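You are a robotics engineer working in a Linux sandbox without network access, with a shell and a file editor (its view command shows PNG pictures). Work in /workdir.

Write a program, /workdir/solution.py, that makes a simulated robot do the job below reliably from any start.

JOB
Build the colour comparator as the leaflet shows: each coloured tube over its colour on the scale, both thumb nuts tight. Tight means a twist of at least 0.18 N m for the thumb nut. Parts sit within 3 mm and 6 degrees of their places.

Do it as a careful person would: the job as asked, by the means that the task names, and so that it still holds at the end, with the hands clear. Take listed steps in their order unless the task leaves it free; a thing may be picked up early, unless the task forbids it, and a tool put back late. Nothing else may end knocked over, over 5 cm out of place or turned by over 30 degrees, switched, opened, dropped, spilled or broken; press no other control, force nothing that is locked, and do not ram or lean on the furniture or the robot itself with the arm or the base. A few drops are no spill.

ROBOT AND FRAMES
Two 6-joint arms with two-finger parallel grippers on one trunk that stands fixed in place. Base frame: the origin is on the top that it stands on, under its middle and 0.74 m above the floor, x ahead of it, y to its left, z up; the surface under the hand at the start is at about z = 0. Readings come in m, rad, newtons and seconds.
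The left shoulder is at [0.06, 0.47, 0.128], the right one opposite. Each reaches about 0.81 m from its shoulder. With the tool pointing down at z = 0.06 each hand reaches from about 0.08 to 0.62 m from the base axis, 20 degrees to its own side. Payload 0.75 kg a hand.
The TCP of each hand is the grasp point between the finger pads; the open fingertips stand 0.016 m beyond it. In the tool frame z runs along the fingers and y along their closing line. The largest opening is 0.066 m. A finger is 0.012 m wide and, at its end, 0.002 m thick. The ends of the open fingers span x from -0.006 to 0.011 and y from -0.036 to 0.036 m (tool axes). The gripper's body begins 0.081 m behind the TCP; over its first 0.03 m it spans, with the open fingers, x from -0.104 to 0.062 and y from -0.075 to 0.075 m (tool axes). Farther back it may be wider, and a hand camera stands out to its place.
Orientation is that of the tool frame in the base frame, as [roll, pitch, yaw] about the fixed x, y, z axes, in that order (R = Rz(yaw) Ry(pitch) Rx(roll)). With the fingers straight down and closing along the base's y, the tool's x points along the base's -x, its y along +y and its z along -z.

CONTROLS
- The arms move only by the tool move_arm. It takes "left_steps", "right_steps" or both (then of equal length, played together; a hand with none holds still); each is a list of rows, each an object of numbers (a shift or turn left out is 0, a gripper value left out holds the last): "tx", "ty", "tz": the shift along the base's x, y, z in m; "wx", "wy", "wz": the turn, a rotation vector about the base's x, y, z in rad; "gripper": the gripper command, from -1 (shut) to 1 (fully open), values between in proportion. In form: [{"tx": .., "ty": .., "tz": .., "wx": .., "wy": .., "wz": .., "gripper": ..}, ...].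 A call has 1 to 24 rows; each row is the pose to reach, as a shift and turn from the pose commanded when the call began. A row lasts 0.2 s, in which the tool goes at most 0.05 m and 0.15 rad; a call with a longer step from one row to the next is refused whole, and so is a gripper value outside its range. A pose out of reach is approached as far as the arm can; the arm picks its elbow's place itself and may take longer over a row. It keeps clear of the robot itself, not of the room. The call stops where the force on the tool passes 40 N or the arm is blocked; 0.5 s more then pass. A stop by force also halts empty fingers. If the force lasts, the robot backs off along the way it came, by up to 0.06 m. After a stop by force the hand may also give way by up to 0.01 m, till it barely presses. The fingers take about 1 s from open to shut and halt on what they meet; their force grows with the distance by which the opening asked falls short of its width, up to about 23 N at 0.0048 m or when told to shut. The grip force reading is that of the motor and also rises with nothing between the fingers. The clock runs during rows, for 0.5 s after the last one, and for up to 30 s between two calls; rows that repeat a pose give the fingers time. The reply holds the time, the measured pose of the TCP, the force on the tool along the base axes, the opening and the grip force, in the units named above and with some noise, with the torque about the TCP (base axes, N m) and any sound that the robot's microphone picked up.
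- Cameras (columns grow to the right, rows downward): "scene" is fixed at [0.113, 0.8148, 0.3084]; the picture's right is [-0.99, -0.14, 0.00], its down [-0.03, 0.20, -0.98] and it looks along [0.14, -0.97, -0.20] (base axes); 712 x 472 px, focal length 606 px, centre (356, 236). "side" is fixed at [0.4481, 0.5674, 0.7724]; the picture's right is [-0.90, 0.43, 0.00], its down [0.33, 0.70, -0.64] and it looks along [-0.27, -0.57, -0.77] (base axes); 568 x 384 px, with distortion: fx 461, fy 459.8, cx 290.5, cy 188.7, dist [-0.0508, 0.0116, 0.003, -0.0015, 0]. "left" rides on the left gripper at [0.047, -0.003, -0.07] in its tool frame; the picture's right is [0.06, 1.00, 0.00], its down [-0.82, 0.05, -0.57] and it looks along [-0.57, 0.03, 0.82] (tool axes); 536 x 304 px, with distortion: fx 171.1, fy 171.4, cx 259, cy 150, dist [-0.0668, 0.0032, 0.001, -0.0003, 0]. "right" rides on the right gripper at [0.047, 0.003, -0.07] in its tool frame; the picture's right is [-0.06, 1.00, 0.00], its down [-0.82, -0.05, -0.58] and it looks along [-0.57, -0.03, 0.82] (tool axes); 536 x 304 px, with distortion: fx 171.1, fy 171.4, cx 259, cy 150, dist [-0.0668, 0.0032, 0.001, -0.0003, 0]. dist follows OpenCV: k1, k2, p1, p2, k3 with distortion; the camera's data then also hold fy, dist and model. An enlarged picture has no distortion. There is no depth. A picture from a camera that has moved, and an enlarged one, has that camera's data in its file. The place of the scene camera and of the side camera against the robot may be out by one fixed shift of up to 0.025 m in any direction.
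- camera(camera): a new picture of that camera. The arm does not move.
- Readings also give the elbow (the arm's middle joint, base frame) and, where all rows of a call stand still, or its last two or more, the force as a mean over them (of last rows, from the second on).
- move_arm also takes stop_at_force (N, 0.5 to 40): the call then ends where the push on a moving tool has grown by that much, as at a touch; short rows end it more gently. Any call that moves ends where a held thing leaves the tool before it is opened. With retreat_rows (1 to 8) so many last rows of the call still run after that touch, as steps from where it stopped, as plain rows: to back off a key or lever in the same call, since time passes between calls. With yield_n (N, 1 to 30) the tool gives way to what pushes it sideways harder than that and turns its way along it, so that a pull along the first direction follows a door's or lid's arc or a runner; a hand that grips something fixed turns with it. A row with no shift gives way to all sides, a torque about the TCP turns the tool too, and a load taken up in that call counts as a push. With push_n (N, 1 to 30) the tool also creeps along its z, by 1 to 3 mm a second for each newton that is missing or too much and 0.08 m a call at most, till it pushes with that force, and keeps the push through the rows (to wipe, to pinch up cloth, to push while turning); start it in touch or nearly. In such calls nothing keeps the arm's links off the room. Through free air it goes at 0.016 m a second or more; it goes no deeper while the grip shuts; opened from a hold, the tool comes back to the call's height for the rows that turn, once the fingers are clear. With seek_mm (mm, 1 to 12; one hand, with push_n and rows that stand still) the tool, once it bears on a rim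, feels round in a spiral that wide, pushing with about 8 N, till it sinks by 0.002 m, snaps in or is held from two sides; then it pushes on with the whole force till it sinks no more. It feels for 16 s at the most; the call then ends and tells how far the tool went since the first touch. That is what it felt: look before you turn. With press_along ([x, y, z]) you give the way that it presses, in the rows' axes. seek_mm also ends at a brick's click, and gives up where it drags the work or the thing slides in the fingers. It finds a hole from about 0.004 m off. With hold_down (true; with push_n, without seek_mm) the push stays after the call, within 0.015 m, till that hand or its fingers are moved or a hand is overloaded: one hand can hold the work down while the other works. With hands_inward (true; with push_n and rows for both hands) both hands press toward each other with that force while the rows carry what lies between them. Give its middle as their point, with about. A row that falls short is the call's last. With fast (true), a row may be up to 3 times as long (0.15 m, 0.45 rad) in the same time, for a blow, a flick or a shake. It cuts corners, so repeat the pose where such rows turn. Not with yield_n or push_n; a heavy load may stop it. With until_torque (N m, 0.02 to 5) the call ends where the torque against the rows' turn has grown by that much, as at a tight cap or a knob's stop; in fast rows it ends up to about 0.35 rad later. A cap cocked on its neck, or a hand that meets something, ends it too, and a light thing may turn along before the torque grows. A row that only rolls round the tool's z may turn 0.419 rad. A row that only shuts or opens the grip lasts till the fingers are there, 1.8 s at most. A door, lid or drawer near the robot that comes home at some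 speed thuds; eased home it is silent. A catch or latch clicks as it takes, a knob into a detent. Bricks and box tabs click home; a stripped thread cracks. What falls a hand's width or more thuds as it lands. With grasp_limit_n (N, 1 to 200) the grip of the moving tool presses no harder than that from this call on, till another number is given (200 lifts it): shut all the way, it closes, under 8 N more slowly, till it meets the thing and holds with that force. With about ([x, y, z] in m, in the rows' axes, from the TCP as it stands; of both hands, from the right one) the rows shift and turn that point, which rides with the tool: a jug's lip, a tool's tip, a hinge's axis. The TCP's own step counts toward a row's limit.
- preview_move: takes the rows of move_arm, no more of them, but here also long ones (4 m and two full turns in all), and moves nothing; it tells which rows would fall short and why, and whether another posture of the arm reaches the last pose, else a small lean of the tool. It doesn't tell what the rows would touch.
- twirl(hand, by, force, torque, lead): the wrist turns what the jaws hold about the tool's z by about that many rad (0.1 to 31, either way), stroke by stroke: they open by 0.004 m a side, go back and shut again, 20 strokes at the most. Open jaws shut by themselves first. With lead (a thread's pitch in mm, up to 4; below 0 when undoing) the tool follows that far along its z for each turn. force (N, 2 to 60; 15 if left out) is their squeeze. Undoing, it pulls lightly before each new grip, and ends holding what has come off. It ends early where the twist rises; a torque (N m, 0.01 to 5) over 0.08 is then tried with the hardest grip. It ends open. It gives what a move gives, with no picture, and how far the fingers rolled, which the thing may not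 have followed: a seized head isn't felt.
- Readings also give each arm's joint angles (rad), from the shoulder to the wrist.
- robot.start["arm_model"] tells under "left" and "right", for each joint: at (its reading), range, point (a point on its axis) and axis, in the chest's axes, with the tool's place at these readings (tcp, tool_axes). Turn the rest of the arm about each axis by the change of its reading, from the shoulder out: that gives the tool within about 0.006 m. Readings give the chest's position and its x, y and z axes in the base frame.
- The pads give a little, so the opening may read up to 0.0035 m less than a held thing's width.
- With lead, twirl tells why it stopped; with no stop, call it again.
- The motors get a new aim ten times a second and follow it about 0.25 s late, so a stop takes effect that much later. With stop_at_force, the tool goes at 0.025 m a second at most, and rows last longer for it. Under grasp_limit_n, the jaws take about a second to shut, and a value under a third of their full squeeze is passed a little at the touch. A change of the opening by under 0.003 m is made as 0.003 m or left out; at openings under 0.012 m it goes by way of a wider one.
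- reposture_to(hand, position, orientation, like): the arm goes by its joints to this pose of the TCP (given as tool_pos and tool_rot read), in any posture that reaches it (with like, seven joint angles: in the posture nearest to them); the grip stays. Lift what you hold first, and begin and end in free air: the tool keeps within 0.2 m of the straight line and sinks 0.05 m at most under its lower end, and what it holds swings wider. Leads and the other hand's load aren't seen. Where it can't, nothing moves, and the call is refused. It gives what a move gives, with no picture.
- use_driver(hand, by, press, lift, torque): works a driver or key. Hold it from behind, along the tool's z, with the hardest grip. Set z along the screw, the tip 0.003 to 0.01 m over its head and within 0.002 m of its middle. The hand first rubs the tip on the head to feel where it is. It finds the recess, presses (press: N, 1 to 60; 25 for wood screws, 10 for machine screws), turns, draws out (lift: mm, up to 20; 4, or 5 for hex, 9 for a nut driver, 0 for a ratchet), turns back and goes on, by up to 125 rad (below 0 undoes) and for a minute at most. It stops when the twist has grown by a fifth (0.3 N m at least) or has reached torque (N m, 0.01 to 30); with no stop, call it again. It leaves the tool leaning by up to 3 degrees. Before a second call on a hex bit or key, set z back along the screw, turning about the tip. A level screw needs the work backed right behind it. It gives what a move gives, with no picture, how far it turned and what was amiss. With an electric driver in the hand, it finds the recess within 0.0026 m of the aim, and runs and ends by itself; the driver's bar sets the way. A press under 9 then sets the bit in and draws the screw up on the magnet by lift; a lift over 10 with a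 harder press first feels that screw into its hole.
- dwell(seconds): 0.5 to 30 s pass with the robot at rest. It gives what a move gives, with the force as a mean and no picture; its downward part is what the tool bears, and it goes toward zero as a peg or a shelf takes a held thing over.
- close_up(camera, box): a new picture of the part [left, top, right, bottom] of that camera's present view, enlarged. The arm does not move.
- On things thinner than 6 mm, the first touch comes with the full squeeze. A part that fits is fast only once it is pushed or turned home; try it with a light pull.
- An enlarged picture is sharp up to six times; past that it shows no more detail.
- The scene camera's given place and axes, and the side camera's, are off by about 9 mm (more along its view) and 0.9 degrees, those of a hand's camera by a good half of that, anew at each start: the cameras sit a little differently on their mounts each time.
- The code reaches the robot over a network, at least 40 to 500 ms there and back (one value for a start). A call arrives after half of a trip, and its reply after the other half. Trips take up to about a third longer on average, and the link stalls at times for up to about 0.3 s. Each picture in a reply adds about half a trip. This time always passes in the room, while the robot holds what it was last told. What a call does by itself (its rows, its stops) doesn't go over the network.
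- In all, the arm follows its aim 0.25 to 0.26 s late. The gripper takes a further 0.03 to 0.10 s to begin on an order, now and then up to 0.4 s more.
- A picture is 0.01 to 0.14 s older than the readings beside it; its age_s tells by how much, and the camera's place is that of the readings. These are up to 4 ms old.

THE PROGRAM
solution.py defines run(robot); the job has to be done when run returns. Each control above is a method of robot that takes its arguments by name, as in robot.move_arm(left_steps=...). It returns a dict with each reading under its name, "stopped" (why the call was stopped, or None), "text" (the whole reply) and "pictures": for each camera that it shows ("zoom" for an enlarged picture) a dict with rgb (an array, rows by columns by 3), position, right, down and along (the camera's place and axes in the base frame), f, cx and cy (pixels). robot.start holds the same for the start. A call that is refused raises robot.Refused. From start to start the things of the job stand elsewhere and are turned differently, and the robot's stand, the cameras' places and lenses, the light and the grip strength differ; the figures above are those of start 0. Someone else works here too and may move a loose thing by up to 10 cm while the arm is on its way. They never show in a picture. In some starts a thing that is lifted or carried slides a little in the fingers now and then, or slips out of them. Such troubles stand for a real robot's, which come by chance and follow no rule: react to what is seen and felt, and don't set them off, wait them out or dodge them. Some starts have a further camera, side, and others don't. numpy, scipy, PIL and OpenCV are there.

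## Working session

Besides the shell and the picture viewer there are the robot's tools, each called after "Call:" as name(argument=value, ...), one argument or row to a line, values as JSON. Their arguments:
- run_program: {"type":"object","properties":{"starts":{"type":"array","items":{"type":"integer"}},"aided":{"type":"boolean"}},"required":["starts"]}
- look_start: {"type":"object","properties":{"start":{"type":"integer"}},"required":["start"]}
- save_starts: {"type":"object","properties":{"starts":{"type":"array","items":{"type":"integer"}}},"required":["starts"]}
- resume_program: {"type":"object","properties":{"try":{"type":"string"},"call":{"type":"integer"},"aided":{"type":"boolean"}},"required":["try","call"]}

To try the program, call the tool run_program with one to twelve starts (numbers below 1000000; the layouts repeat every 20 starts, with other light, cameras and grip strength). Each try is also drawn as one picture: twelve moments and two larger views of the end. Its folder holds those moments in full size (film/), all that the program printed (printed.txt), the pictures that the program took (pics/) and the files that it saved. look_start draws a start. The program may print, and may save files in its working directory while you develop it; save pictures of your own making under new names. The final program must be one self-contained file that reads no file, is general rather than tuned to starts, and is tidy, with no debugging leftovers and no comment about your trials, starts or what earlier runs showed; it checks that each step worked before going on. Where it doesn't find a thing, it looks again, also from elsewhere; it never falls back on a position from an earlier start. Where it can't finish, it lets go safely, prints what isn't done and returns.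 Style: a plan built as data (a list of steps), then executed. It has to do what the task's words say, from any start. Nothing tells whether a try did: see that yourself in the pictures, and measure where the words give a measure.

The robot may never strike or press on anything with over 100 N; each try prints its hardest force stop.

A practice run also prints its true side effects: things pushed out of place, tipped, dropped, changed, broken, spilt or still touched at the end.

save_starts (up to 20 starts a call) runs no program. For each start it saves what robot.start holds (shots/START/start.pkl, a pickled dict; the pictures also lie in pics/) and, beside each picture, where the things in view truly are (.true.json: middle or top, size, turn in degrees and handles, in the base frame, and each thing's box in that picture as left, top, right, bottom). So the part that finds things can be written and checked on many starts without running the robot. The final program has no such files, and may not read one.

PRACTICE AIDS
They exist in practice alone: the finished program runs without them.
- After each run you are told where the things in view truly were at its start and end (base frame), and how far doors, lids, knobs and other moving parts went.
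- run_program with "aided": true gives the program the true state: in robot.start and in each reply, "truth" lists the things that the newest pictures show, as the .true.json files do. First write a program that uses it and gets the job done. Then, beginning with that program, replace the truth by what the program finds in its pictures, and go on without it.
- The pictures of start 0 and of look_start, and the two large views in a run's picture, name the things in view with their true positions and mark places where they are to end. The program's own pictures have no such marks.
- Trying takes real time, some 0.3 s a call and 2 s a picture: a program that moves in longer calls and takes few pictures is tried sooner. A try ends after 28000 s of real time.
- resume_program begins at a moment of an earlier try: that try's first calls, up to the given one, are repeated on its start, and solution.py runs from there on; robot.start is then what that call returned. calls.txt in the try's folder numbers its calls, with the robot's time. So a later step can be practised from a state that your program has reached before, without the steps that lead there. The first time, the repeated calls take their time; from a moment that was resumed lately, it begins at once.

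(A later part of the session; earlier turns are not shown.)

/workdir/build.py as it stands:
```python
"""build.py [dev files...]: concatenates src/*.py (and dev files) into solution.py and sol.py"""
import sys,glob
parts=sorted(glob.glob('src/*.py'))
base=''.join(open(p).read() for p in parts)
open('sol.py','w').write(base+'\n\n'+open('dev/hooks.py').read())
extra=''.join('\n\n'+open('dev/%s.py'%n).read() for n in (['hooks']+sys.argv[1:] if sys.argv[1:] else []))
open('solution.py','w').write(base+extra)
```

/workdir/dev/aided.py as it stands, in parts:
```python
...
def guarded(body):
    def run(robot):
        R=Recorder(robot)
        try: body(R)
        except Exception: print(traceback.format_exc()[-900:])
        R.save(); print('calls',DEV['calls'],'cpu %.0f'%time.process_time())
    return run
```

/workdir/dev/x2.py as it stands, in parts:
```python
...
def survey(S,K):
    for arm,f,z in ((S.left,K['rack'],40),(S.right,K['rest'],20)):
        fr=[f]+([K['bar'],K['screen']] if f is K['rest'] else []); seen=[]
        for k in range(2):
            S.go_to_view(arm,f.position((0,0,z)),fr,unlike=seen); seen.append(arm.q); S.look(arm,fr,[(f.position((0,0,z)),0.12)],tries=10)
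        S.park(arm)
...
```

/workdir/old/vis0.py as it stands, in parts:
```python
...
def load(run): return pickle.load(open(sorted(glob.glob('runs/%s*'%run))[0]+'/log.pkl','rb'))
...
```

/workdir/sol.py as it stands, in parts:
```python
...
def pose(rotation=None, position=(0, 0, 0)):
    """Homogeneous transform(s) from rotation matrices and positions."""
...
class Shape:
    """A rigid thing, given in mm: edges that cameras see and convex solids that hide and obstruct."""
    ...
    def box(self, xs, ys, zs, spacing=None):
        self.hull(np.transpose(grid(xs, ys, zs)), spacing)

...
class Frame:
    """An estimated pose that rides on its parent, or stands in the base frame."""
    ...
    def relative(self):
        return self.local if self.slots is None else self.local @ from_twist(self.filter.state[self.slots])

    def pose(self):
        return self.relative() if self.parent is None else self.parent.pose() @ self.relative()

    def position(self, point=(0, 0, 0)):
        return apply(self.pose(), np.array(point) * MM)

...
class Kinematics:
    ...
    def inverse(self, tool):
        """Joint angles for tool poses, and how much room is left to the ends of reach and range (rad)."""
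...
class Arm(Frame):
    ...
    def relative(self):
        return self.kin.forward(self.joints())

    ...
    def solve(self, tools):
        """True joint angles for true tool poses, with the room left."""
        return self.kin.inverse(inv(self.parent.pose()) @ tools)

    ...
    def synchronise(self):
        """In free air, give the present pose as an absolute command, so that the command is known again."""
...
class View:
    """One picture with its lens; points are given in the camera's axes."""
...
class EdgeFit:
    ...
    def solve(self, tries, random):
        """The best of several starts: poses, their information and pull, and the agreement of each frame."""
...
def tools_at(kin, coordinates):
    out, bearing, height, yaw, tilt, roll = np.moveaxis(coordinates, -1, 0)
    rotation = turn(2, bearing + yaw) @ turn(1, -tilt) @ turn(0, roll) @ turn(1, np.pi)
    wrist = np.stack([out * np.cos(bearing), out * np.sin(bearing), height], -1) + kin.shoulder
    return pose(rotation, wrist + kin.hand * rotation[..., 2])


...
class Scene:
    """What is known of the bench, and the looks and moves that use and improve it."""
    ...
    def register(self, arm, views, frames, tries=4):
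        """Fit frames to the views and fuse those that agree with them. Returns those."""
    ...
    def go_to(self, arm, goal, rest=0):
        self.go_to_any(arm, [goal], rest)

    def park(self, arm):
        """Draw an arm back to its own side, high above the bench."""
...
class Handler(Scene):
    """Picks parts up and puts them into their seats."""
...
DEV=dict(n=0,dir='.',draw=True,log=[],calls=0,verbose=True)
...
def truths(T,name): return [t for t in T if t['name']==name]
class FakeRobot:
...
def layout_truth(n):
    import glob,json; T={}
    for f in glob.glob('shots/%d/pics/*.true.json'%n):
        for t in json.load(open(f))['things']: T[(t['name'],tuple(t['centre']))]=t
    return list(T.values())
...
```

```bash
cd /workdir && cat mont.py && ls shots/3/pics && python3 - <<'E'
import pickle
for s in range(20):
    d=pickle.load(open(f'shots/{s}/start.pkl','rb'))
    p=d['pictures']
    print(s,list(p),[round(x,2) for x in p['scene']['position']],[round(x,2) for x in p['scene']['along']],p['scene']['f'],p['scene']['rgb'].shape[:2],'hand',round(p['left']['f']),p['left']['rgb'].shape[:2], 'side' in p and [round(x,2) for x in p['side']['position']], d['left_tool_pos'], d['right_tool_pos'])
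E
python3 mont.py v/a.png 4 480 $(for s in 0 1 2 3 4 5 6 7 8 9 10 11 12 13 14 15 16 17 18 19; do echo shots/$s/pics/000_scene.png; done)
```

```text
import sys,cv2,numpy as np
def mont(files,out,cols=3,w=640,labels=True):
    ims=[]
    for f in files:
        im=cv2.imread(f) if isinstance(f,str) else f
        if im is None: continue
        im=cv2.resize(im,(w,int(im.shape[0]*w/im.shape[1])),interpolation=cv2.INTER_AREA if im.shape[1]>w else cv2.INTER_CUBIC)
        if labels and isinstance(f,str): cv2.putText(im,f[-32:],(4,14),0,0.45,(0,0,255),1)
        ims.append(im)
    h=max(i.shape[0] for i in ims)
    rows=(len(ims)+cols-1)//cols
    M=np.zeros((rows*h,cols*w,3),np.uint8)
    for k,i in enumerate(ims): M[k//cols*h:k//cols*h+i.shape[0],k%cols*w:k%cols*w+w]=i
    cv2.imwrite(out,M)
if __name__=='__main__':
    mont(sys.argv[4:],sys.argv[1],int(sys.argv[2]),int(sys.argv[3]))
000_left.json
000_left.png
000_left.true.json
000_right.json
000_right.png
000_right.true.json
000_scene.json
000_scene.png
000_scene.true.json
000_side.json
000_side.png
000_side.true.json
0 ['scene', 'right', 'left', 'side'] [np.float64(0.11), np.float64(0.81), np.float64(0.31)] [np.float64(0.14), np.float64(-0.97), np.float64(-0.2)] 606.2 (472, 712) hand 171 (304, 536) [np.float64(0.45), np.float64(0.57), np.float64(0.77)] [0.2966, 0.1932, 0.302] [0.3441, -0.0796, 0.2441]
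1 ['scene', 'right', 'left', 'side'] [np.float64(-0.54), np.float64(-1.01), np.float64(0.43)] [np.float64(0.65), np.float64(0.73), np.float64(-0.21)] 648.4 (472, 712) hand 171 (304, 536) [np.float64(-0.26), np.float64(-0.73), np.float64(1.13)] [0.3664, 0.1997, 0.2264] [0.336, -0.106, 0.2255]
2 ['scene', 'right', 'left', 'side'] [np.float64(0.19), np.float64(0.76), np.float64(0.43)] [np.float64(0.07), np.float64(-0.92), np.float64(-0.37)] 614.0 (472, 712) hand 171 (304, 536) [np.float64(-0.33), np.float64(-0.47), np.float64(0.59)] [0.3122, 0.1645, 0.266] [0.3465, -0.0651, 0.2249]
3 ['scene', 'right', 'left', 'side'] [np.float64(-0.32), np.float64(0.61), np.float64(0.53)] [np.float64(0.64), np.float64(-0.64), np.float64(-0.43)] 648.4 (472, 712) hand 171 (304, 536) [np.float64(-0.37), np.float64(-0.51), np.float64(0.75)] [0.3744, 0.2425, 0.2263] [0.3253, -0.1358, 0.226]
4 ['scene', 'right', 'left', 'side'] [np.float64(0.2), np.float64(0.74), np.float64(0.35)] [np.float64(0.19), np.float64(-0.95), np.float64(-0.25)] 648.4 (472, 712) hand 171 (304, 536) [np.float64(-0.13), np.float64(-0.9), np.float64(1.43)] [0.332, 0.1176, 0.2254] [0.3375, -0.1032, 0.2255]
5 ['scene', 'right', 'left', 'side'] [np.float64(-0.26), np.float64(1.09), np.float64(0.45)] [np.float64(0.5), np.float64(-0.82), np.float64(-0.27)] 648.4 (472, 712) hand 171 (304, 536) [np.float64(-0.05), np.float64(-0.4), np.float64(0.87)] [0.3309, 0.3244, 0.273] [0.2881, -0.0134, 0.2246]
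6 ['scene', 'right', 'left', 'side'] [np.float64(0.14), np.float64(0.77), np.float64(0.49)] [np.float64(0.15), np.float64(-0.88), np.float64(-0.44)] 600.6 (472, 712) hand 171 (304, 536) [np.float64(-0.23), np.float64(-0.5), np.float64(0.65)] [0.2828, 0.2133, 0.2979] [0.2896, -0.0017, 0.2268]
7 ['scene', 'right', 'left', 'side'] [np.float64(-0.28), np.float64(0.57), np.float64(0.51)] [np.float64(0.62), np.float64(-0.64), np.float64(-0.45)] 648.4 (472, 712) hand 171 (304, 536) [np.float64(0.01), np.float64(-0.23), np.float64(0.99)] [0.3788, 0.2817, 0.2268] [0.3503, -0.0428, 0.2248]
8 ['scene', 'right', 'left', 'side'] [np.float64(0.34), np.float64(1.09), np.float64(0.69)] [np.float64(-0.11), np.float64(-0.87), np.float64(-0.49)] 648.4 (472, 712) hand 171 (304, 536) [np.float64(-0.34), np.float64(-1.13), np.float64(1.26)] [0.3674, 0.1982, 0.2261] [0.3486, -0.0556, 0.2247]
9 ['scene', 'right', 'left', 'side'] [np.float64(-0.24), np.float64(0.64), np.float64(0.51)] [np.float64(0.48), np.float64(-0.75), np.float64(-0.45)] 625.6 (472, 712) hand 171 (304, 536) [np.float64(-0.29), np.float64(-0.55), np.float64(0.71)] [0.2754, 0.2227, 0.3171] [0.3491, -0.0505, 0.2238]
10 ['scene', 'right', 'left', 'side'] [np.float64(0.04), np.float64(1.17), np.float64(0.45)] [np.float64(0.2), np.float64(-0.94), np.float64(-0.26)] 648.4 (472, 712) hand 171 (304, 536) [np.float64(-0.32), np.float64(-1.16), np.float64(1.25)] [0.3833, 0.3715, 0.2815] [0.3957, -0.4694, 0.2036]
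11 ['scene', 'right', 'left', 'side'] [np.float64(-0.69), np.float64(0.63), np.float64(0.57)] [np.float64(0.77), np.float64(-0.54), np.float64(-0.34)] 648.4 (472, 712) hand 171 (304, 536) [np.float64(-0.51), np.float64(-1.06), np.float64(1.26)] [0.3076, 0.1727, 0.2488] [0.3357, -0.1075, 0.2256]
12 ['scene', 'right', 'left', 'side'] [np.float64(-0.35), np.float64(0.59), np.float64(0.44)] [np.float64(0.67), np.float64(-0.68), np.float64(-0.32)] 648.4 (472, 712) hand 171 (304, 536) [np.float64(-0.77), np.float64(0.94), np.float64(1.03)] [0.4394, 0.3758, 0.2256] [0.3495, -0.0488, 0.2234]
13 ['scene', 'right', 'left', 'side'] [np.float64(0.07), np.float64(-0.82), np.float64(0.34)] [np.float64(0.35), np.float64(0.9), np.float64(-0.28)] 648.4 (472, 712) hand 171 (304, 536) [np.float64(-0.36), np.float64(0.41), np.float64(1.04)] [0.3555, 0.2182, 0.2264] [0.2801, -0.0698, 0.2606]
14 ['scene', 'right', 'left', 'side'] [np.float64(0.06), np.float64(0.83), np.float64(0.44)] [np.float64(0.08), np.float64(-0.92), np.float64(-0.38)] 628.3 (472, 712) hand 171 (304, 536) [np.float64(-0.4), np.float64(-0.61), np.float64(1.12)] [0.2788, 0.2181, 0.2962] [0.3513, -0.0361, 0.2247]
15 ['scene', 'right', 'left', 'side'] [np.float64(0.13), np.float64(-0.83), np.float64(0.41)] [np.float64(0.2), np.float64(0.91), np.float64(-0.36)] 578.9 (472, 712) hand 171 (304, 536) [np.float64(-0.14), np.float64(1.09), np.float64(1.31)] [0.3301, 0.2566, 0.2893] [0.35, -0.0481, 0.225]
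16 ['scene', 'right', 'left', 'side'] [np.float64(0.18), np.float64(0.73), np.float64(0.39)] [np.float64(0.15), np.float64(-0.93), np.float64(-0.32)] 619.8 (472, 712) hand 171 (304, 536) [np.float64(-0.28), np.float64(-0.85), np.float64(0.82)] [0.3516, 0.2244, 0.2263] [0.2754, -0.0877, 0.2822]
17 ['scene', 'right', 'left', 'side'] [np.float64(-0.29), np.float64(-1.53), np.float64(0.66)] [np.float64(0.29), np.float64(0.9), np.float64(-0.33)] 648.4 (472, 712) hand 171 (304, 536) [np.float64(-0.31), np.float64(0.48), np.float64(0.71)] [0.4035, 0.3777, 0.2741] [0.3513, -0.037, 0.227]
18 ['scene', 'right', 'left', 'side'] [np.float64(-0.8), np.float64(0.83), np.float64(0.62)] [np.float64(0.75), np.float64(-0.55), np.float64(-0.36)] 648.4 (472, 712) hand 171 (304, 536) [np.float64(-0.2), np.float64(0.46), np.float64(0.97)] [0.3027, 0.4316, 0.2808] [0.3955, -0.4691, 0.2033]
19 ['scene', 'right', 'left', 'side'] [np.float64(-0.18), np.float64(0.96), np.float64(0.56)] [np.float64(0.39), np.float64(-0.85), np.float64(-0.35)] 648.4 (472, 712) hand 171 (304, 536) [np.float64(-0.46), np.float64(-0.79), np.float64(1.35)] [0.3121, 0.1658, 0.281] [0.2783, -0.0749, 0.2685]
```

View /workdir/v/a.png

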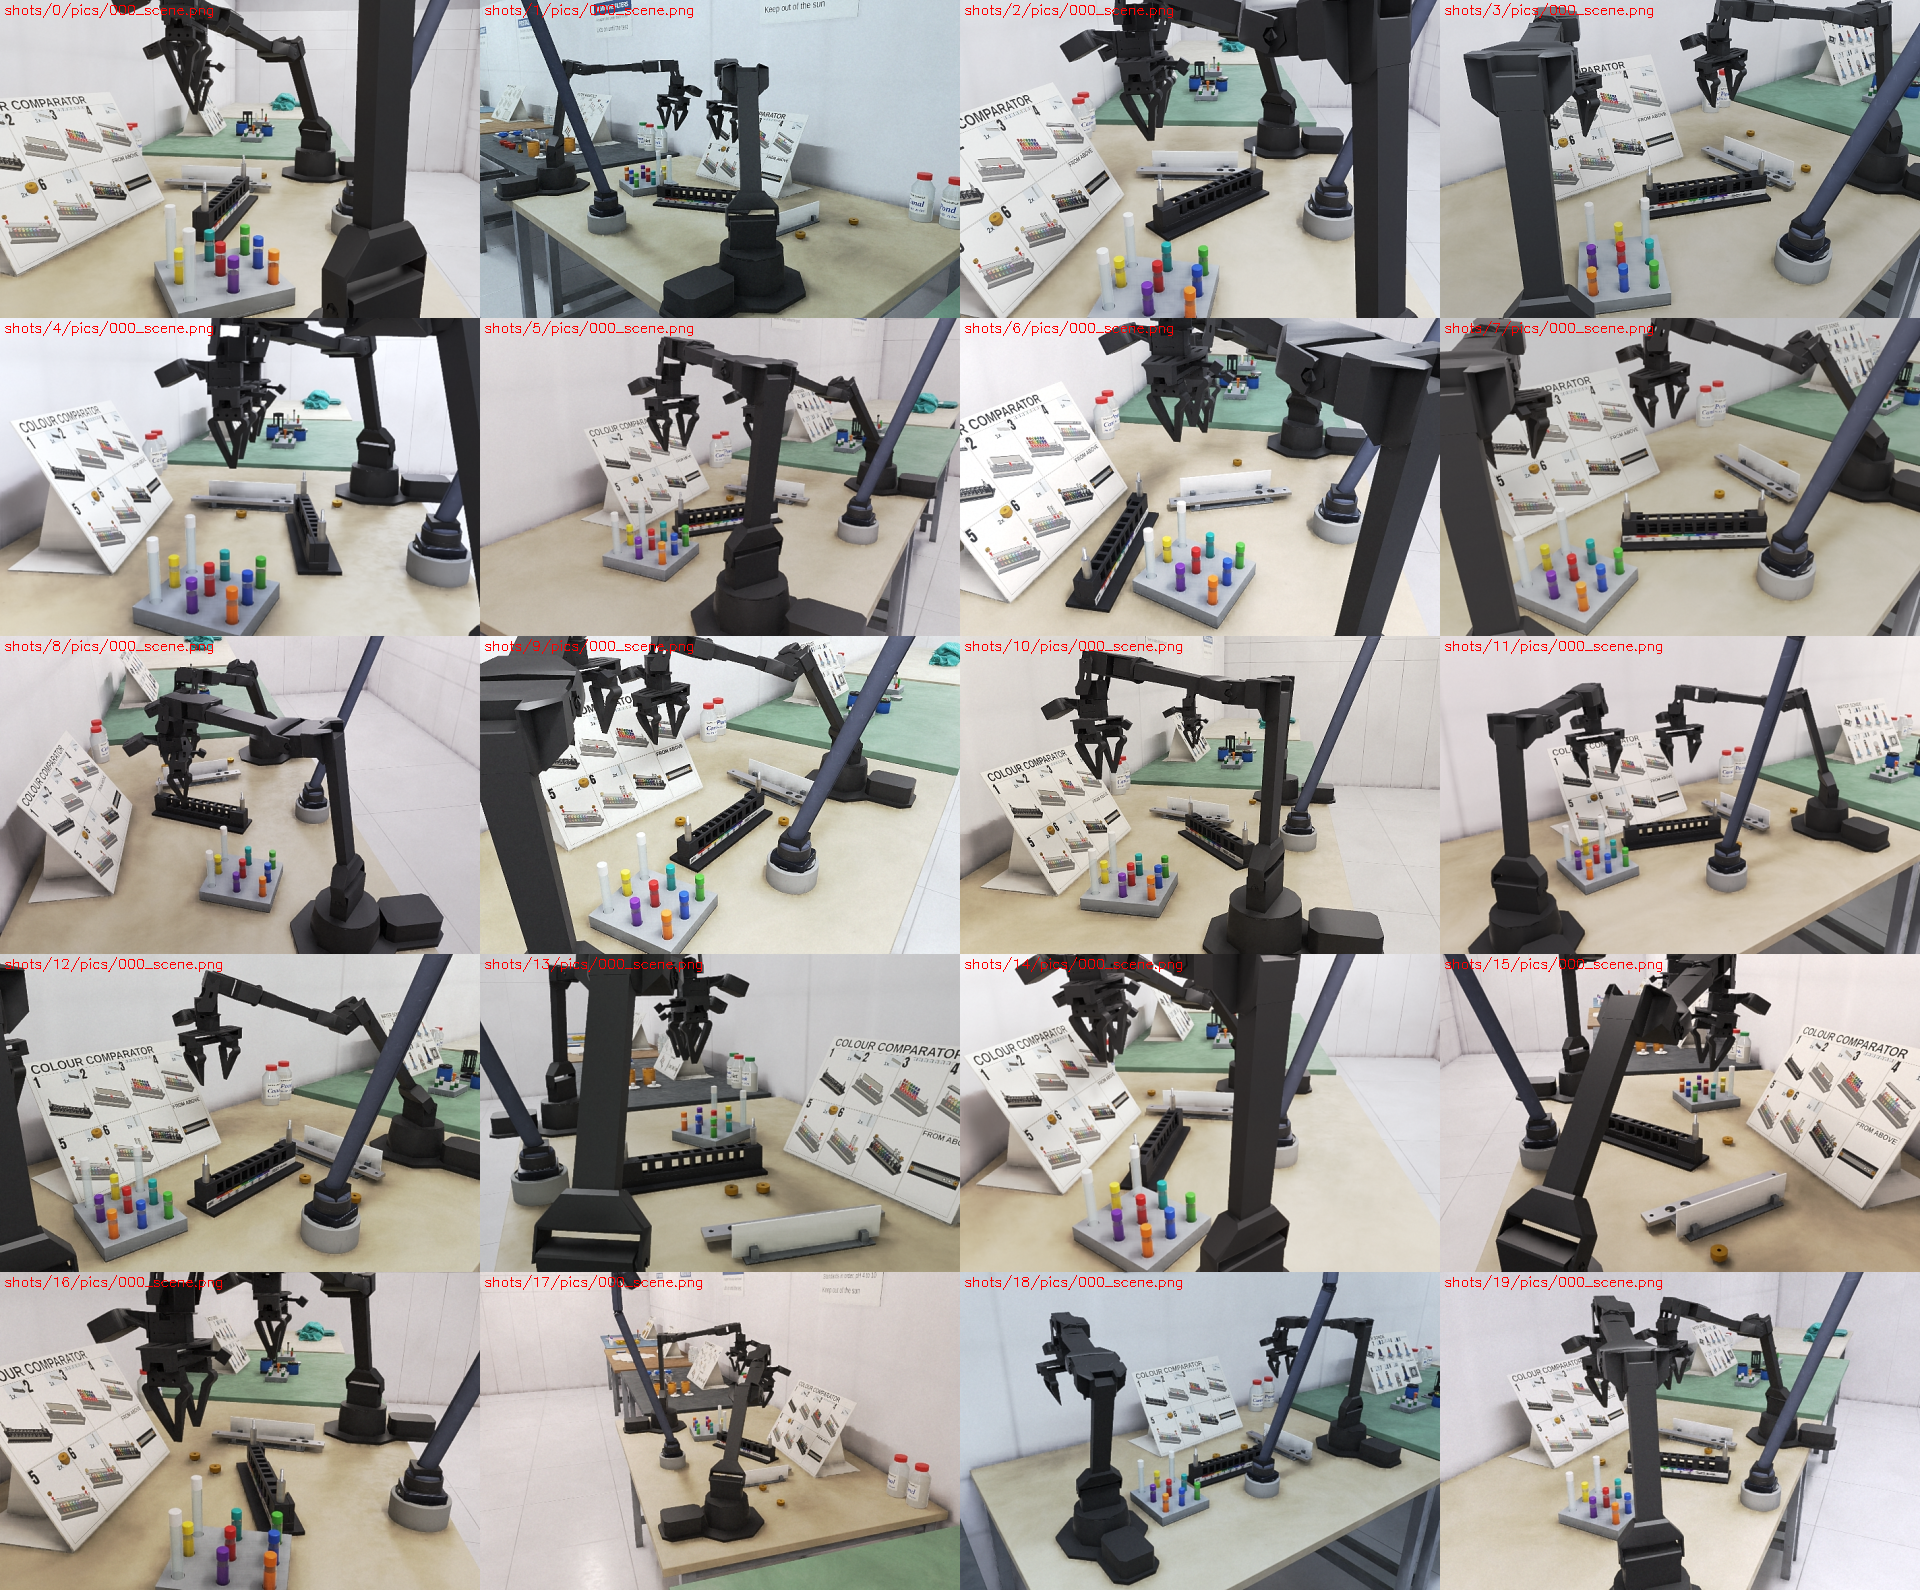

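```bash
cd /workdir && python3 build.py aided x2 && OMP_NUM_THREADS=1 python3 - <<'E'
from sol import *
for n in range(20):
    T=layout_truth(n)
    f=lambda name:' '.join('(%.2f %.2f %d)'%(*t['centre'][:2],t['yaw']) for t in truths(T,name))
    print(n,'B',f('comparator block'),'N',f('thumb nut'),'R',f('red standard tube'),'bar',f('top bar'),'L',f('leaflet'))
print({t['name'] for n in range(20) for t in layout_truth(n)})
S=Scene(FakeRobot(3)); k=S.left.kin
print(k.limits,k.hand,k.upper,k.forearm,k.shoulder)
for c in [(0.25,-0.45,0.38,0,-0.3,0),(0.36,-0.95,0.36,0,-0.3,0),(0.45,-1.2,0.33,0.9,-0.2,0),(0.2,0,0.38,0,-0.3,0),(0.42,-0.9,0.36,0,-0.6,0)]:
    t=tools_at(k,np.array(c)); q,room=k.inverse(t); cam=t@S.left.camera.relative()
    print(c,t[:3,3],q,'%.2f'%room,'cam',cam[:3,3],cam[:3,2])
E
```

```text
0 B (0.28 -0.05 -99) N (0.22 -0.40 1) (0.40 -0.06 106) R (0.23 0.26 -60) bar (0.33 -0.26 179) L (0.59 0.04 -105)
1 B (0.31 -0.03 -59) N (0.33 -0.39 -12) (0.52 -0.43 24) R (0.29 0.25 -103) bar (0.37 -0.28 177) L 
2 B (0.24 -0.06 46) N (0.21 -0.35 56) (0.30 -0.34 -146) R (0.30 0.24 -96) bar (0.30 -0.23 -179) L 
3 B (0.28 -0.04 -118) N (0.45 -0.44 -168) (0.20 -0.35 -160) R (0.21 0.26 -124) bar (0.31 -0.23 179) L 
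4 B (0.22 -0.10 -81) N (0.39 -0.22 -113) (0.16 -0.34 -84) R (0.36 0.18 -104) bar (0.38 -0.29 180) L 
5 B (0.32 0.11 -127) N (0.41 -0.36 14) (0.43 -0.07 170) R (0.37 0.38 -84) bar (0.34 -0.16 -180) L 
6 B (0.43 0.16 -90) N (0.24 -0.29 47) (0.20 -0.21 -132) R (0.26 0.21 -109) bar (0.23 -0.07 -158) L 
7 B (0.21 0.01 -134) N (0.26 -0.41 142) (0.28 -0.16 101) R (0.25 0.27 -74) bar (0.27 -0.28 166) L (0.57 0.06 -88)
8 B (0.33 -0.03 -30) N (0.20 -0.42 16) (0.45 -0.41 88) R (0.24 0.28 -113) bar (0.33 -0.27 -171) L (0.64 0.07 -90)
9 B (0.19 -0.06 -93) N (0.10 -0.18 -46) (0.31 -0.04 -39) R (0.15 0.23 -85) bar (0.21 -0.32 169) L (0.50 -0.04 -98)
10 B (0.22 0.06 132) N (0.16 -0.37 -41) (0.33 -0.28 -66) R (0.35 0.36 -90) bar (0.34 -0.15 164) L 
11 B (0.28 -0.03 70) N (0.20 -0.49 179) (0.12 -0.15 43) R (0.23 0.23 -88) bar (0.28 -0.28 -179) L (0.51 0.01 -85)
12 B (0.23 -0.04 -87) N (0.15 -0.13 -24) (0.03 -0.14 -56) R (0.28 0.23 -99) bar (0.18 -0.26 176) L (0.52 0.07 -84)
13 B (0.29 -0.04 178) N (0.33 -0.14 31) (0.39 -0.15 -121) R (0.42 0.20 -61) bar (0.37 -0.30 173) L 
14 B (0.25 0.01 85) N (0.20 -0.34 20) (0.36 -0.38 -134) R (0.22 0.29 -121) bar (0.19 -0.22 176) L (0.47 -0.03 -97)
15 B (0.23 0.02 133) N (0.28 -0.37 -143) (0.42 0.00 162) R (0.45 0.31 -79) bar (0.33 -0.24 -161) L 
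16 B (0.28 -0.03 108) N (0.46 -0.18 -105) (0.40 -0.12 84) R (0.30 0.22 -89) bar (0.31 -0.31 174) L 
17 B (0.31 0.03 -63) N (0.25 -0.43 -117) (0.24 -0.31 -163) R (0.23 0.28 -96) bar (0.25 -0.21 -180) L (0.55 -0.08 -90)
18 B (0.14 0.00 -92) N (0.24 -0.02 -27) (0.25 -0.15 -141) R (0.09 0.26 -88) bar (0.18 -0.24 -180) L 
19 B (0.26 -0.06 -168) N (0.23 -0.23 -151) (0.49 -0.02 -43) R (0.31 0.22 -92) bar (0.30 -0.31 175) L 
{'thumb nut', 'orange standard tube', 'top bar', 'blue standard tube', 'green standard tube', 'red standard tube', 'milky screen', 'tube block', 'long sample cell', 'sample bottle', 'teal standard tube', 'parts rest', 'leaflet', 'yellow standard tube', 'comparator block', 'purple standard tube'}
[[-3.05  3.05]
 [-1.82  1.22]
 [ 0.03  3.11]
 [-3.05  3.05]
 [-1.83  2.2 ]
 [-3.05  3.05]] 0.19972345881242892 0.30592067599297695 0.2999014171356981 [0.06 0.47 0.13]
(0.25, -0.45, 0.38, 0, -0.3, 0) [0.23 0.39 0.32] [-0.45 -0.33  1.64  0.    2.13  0.  ] 0.07 cam [0.21 0.39 0.4 ] [ 0.29 -0.1  -0.95]
(0.36, -0.95, 0.36, 0, -0.3, 0) [0.24 0.23 0.3 ] [-0.95  0.02  1.34 -0.    2.08 -0.  ] 0.12 cam [0.22 0.24 0.38] [ 0.21 -0.23 -0.95]
(0.45, -1.2, 0.33, 0.9, -0.2, 0) [0.19 0.06 0.26] [-1.2   0.35  1.   -0.17  1.92 -0.95] 0.28 cam [0.15 0.07 0.34] [ 0.39 -0.09 -0.92]
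(0.2, 0, 0.38, 0, -0.3, 0) [0.2  0.47 0.32] [ 0.   -0.48  1.76  0.    2.16  0.  ] 0.03 cam [0.18 0.47 0.4 ] [ 0.31  0.03 -0.95]
(0.42, -0.9, 0.36, 0, -0.6, 0) [0.25 0.23 0.32] [-0.9   0.25  1.04 -0.    2.45 -0.  ] -0.26 cam [0.25 0.23 0.41] [ 0.03  0.01 -1.  ]
```

```bash
cd /workdir && cat > dev/x4.py <<'E'
SURVEY=[(0.22,0.75,0.35,0,-0.2),(0.40,1.15,0.33,-0.95,-0.2),(0.37,0.7,0.34,0.75,-0.15),(0.42,0.9,0.33,-2.2,-0.1)]
def body(R):
    S=Handler(R)
    z=Shape(); z.box((0,600),(-600,600),(0,130)); z.box((410,800),(-330,330),(0,270))
    S.fixtures.append(Frame(S.filter,None,np.eye(4),shape=z,name='unknown'))
    S.fixtures,keep=S.fixtures[:1],S.fixtures
    for arm in S.arms: S.register(arm,[View(S.robot.start['pictures'][arm.name])],arm.fingers,tries=12)
    S.fixtures=keep
    for arm in S.arms: arm.synchronise()
    for arm in S.arms: S.park(arm)
    out=[]
    for arm in S.arms:
        side=np.sign(arm.kin.shoulder[1])
        for o,b,h,y,t in SURVEY:
            try: S.go_to(arm,tools_at(arm.kin,np.array([o,-side*b,h,-side*y,t,0])),rest=2)
            except Trouble as e: print(e,o,b); continue
            if type(R.r).__name__!='Sim':
                r=R.camera(camera=arm.name)
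                out.append(dict(arm=arm.name,call=DEV['calls'],camera=arm.camera.pose(),q=arm.q,truth=r['truth']))
            else: print(arm.name,arm.position(),arm.camera.pose()[:3,2],'%.2f'%arm.solve(arm.pose())[1])
        S.park(arm)
    pickle.dump(out,open(DEV['dir']+'/survey.pkl','wb'))
run=guarded(body)
E
python3 build.py aided x4 && OMP_NUM_THREADS=1 python3 dev/fake.py 12 18 10
```

```text
left [0.19 0.35 0.28] [ 0.32 -0.25 -0.92] 0.25
left [0.18 0.11 0.26] [ 0.4  -0.05 -0.92] 0.37
left [0.34 0.26 0.27] [ 0.09 -0.44 -0.89] 0.38
left [0.32 0.12 0.26] [ 0.1   0.48 -0.87] 0.52
right [ 0.19 -0.35  0.28] [ 0.32  0.25 -0.92] 0.25
right [ 0.18 -0.11  0.26] [ 0.4   0.05 -0.92] 0.37
right [ 0.34 -0.26  0.27] [ 0.09  0.44 -0.89] 0.38
right [ 0.32 -0.12  0.26] [ 0.1  -0.48 -0.87] 0.52
calls 16 cpu 1
12 rows 171
left [0.19 0.35 0.28] [ 0.32 -0.25 -0.92] 0.25
left [0.18 0.11 0.26] [ 0.4  -0.05 -0.92] 0.37
left [0.34 0.26 0.27] [ 0.09 -0.44 -0.89] 0.38
left [0.32 0.12 0.26] [ 0.1   0.48 -0.87] 0.52
right [ 0.19 -0.35  0.28] [ 0.32  0.25 -0.92] 0.25
right [ 0.18 -0.11  0.26] [ 0.4   0.05 -0.92] 0.37
right [ 0.34 -0.26  0.27] [ 0.09  0.44 -0.89] 0.38
right [ 0.32 -0.12  0.26] [ 0.1  -0.48 -0.87] 0.52
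calls 32 cpu 1
18 rows 160
left [0.19 0.35 0.28] [ 0.32 -0.25 -0.92] 0.25
left [0.18 0.11 0.26] [ 0.4  -0.05 -0.92] 0.37
left [0.34 0.26 0.27] [ 0.09 -0.44 -0.89] 0.38
left [0.32 0.12 0.26] [ 0.1   0.48 -0.87] 0.52
right [ 0.19 -0.35  0.28] [ 0.32  0.25 -0.91] 0.25
right [ 0.18 -0.11  0.26] [ 0.4   0.04 -0.91] 0.37
right [ 0.34 -0.26  0.27] [ 0.09  0.44 -0.89] 0.38
right [ 0.32 -0.12  0.26] [ 0.1  -0.48 -0.87] 0.52
calls 48 cpu 1
10 rows 163
```

```bash
cd /workdir && sed -i 's/^SURVEY=.*/SURVEY=[(0.22,0.75,0.38,0,-0.2),(0.40,1.15,0.36,-0.95,-0.2),(0.37,0.7,0.37,0.75,-0.15),(0.42,0.9,0.36,-2.2,-0.1)]/' dev/x4.py && python3 build.py aided x4 && OMP_NUM_THREADS=1 python3 dev/fake.py 12 | head -8
```

```text
left [0.19 0.35 0.31] [ 0.32 -0.25 -0.92] 0.15
left [0.18 0.11 0.29] [ 0.4  -0.05 -0.92] 0.27
left [0.34 0.26 0.3 ] [ 0.09 -0.44 -0.89] 0.27
left [0.32 0.12 0.29] [ 0.1   0.48 -0.87] 0.40
right [ 0.19 -0.35  0.31] [ 0.32  0.25 -0.92] 0.15
right [ 0.18 -0.11  0.29] [ 0.4   0.05 -0.92] 0.27
right [ 0.34 -0.26  0.3 ] [ 0.09  0.44 -0.89] 0.27
right [ 0.32 -0.12  0.29] [ 0.1  -0.48 -0.87] 0.40
```

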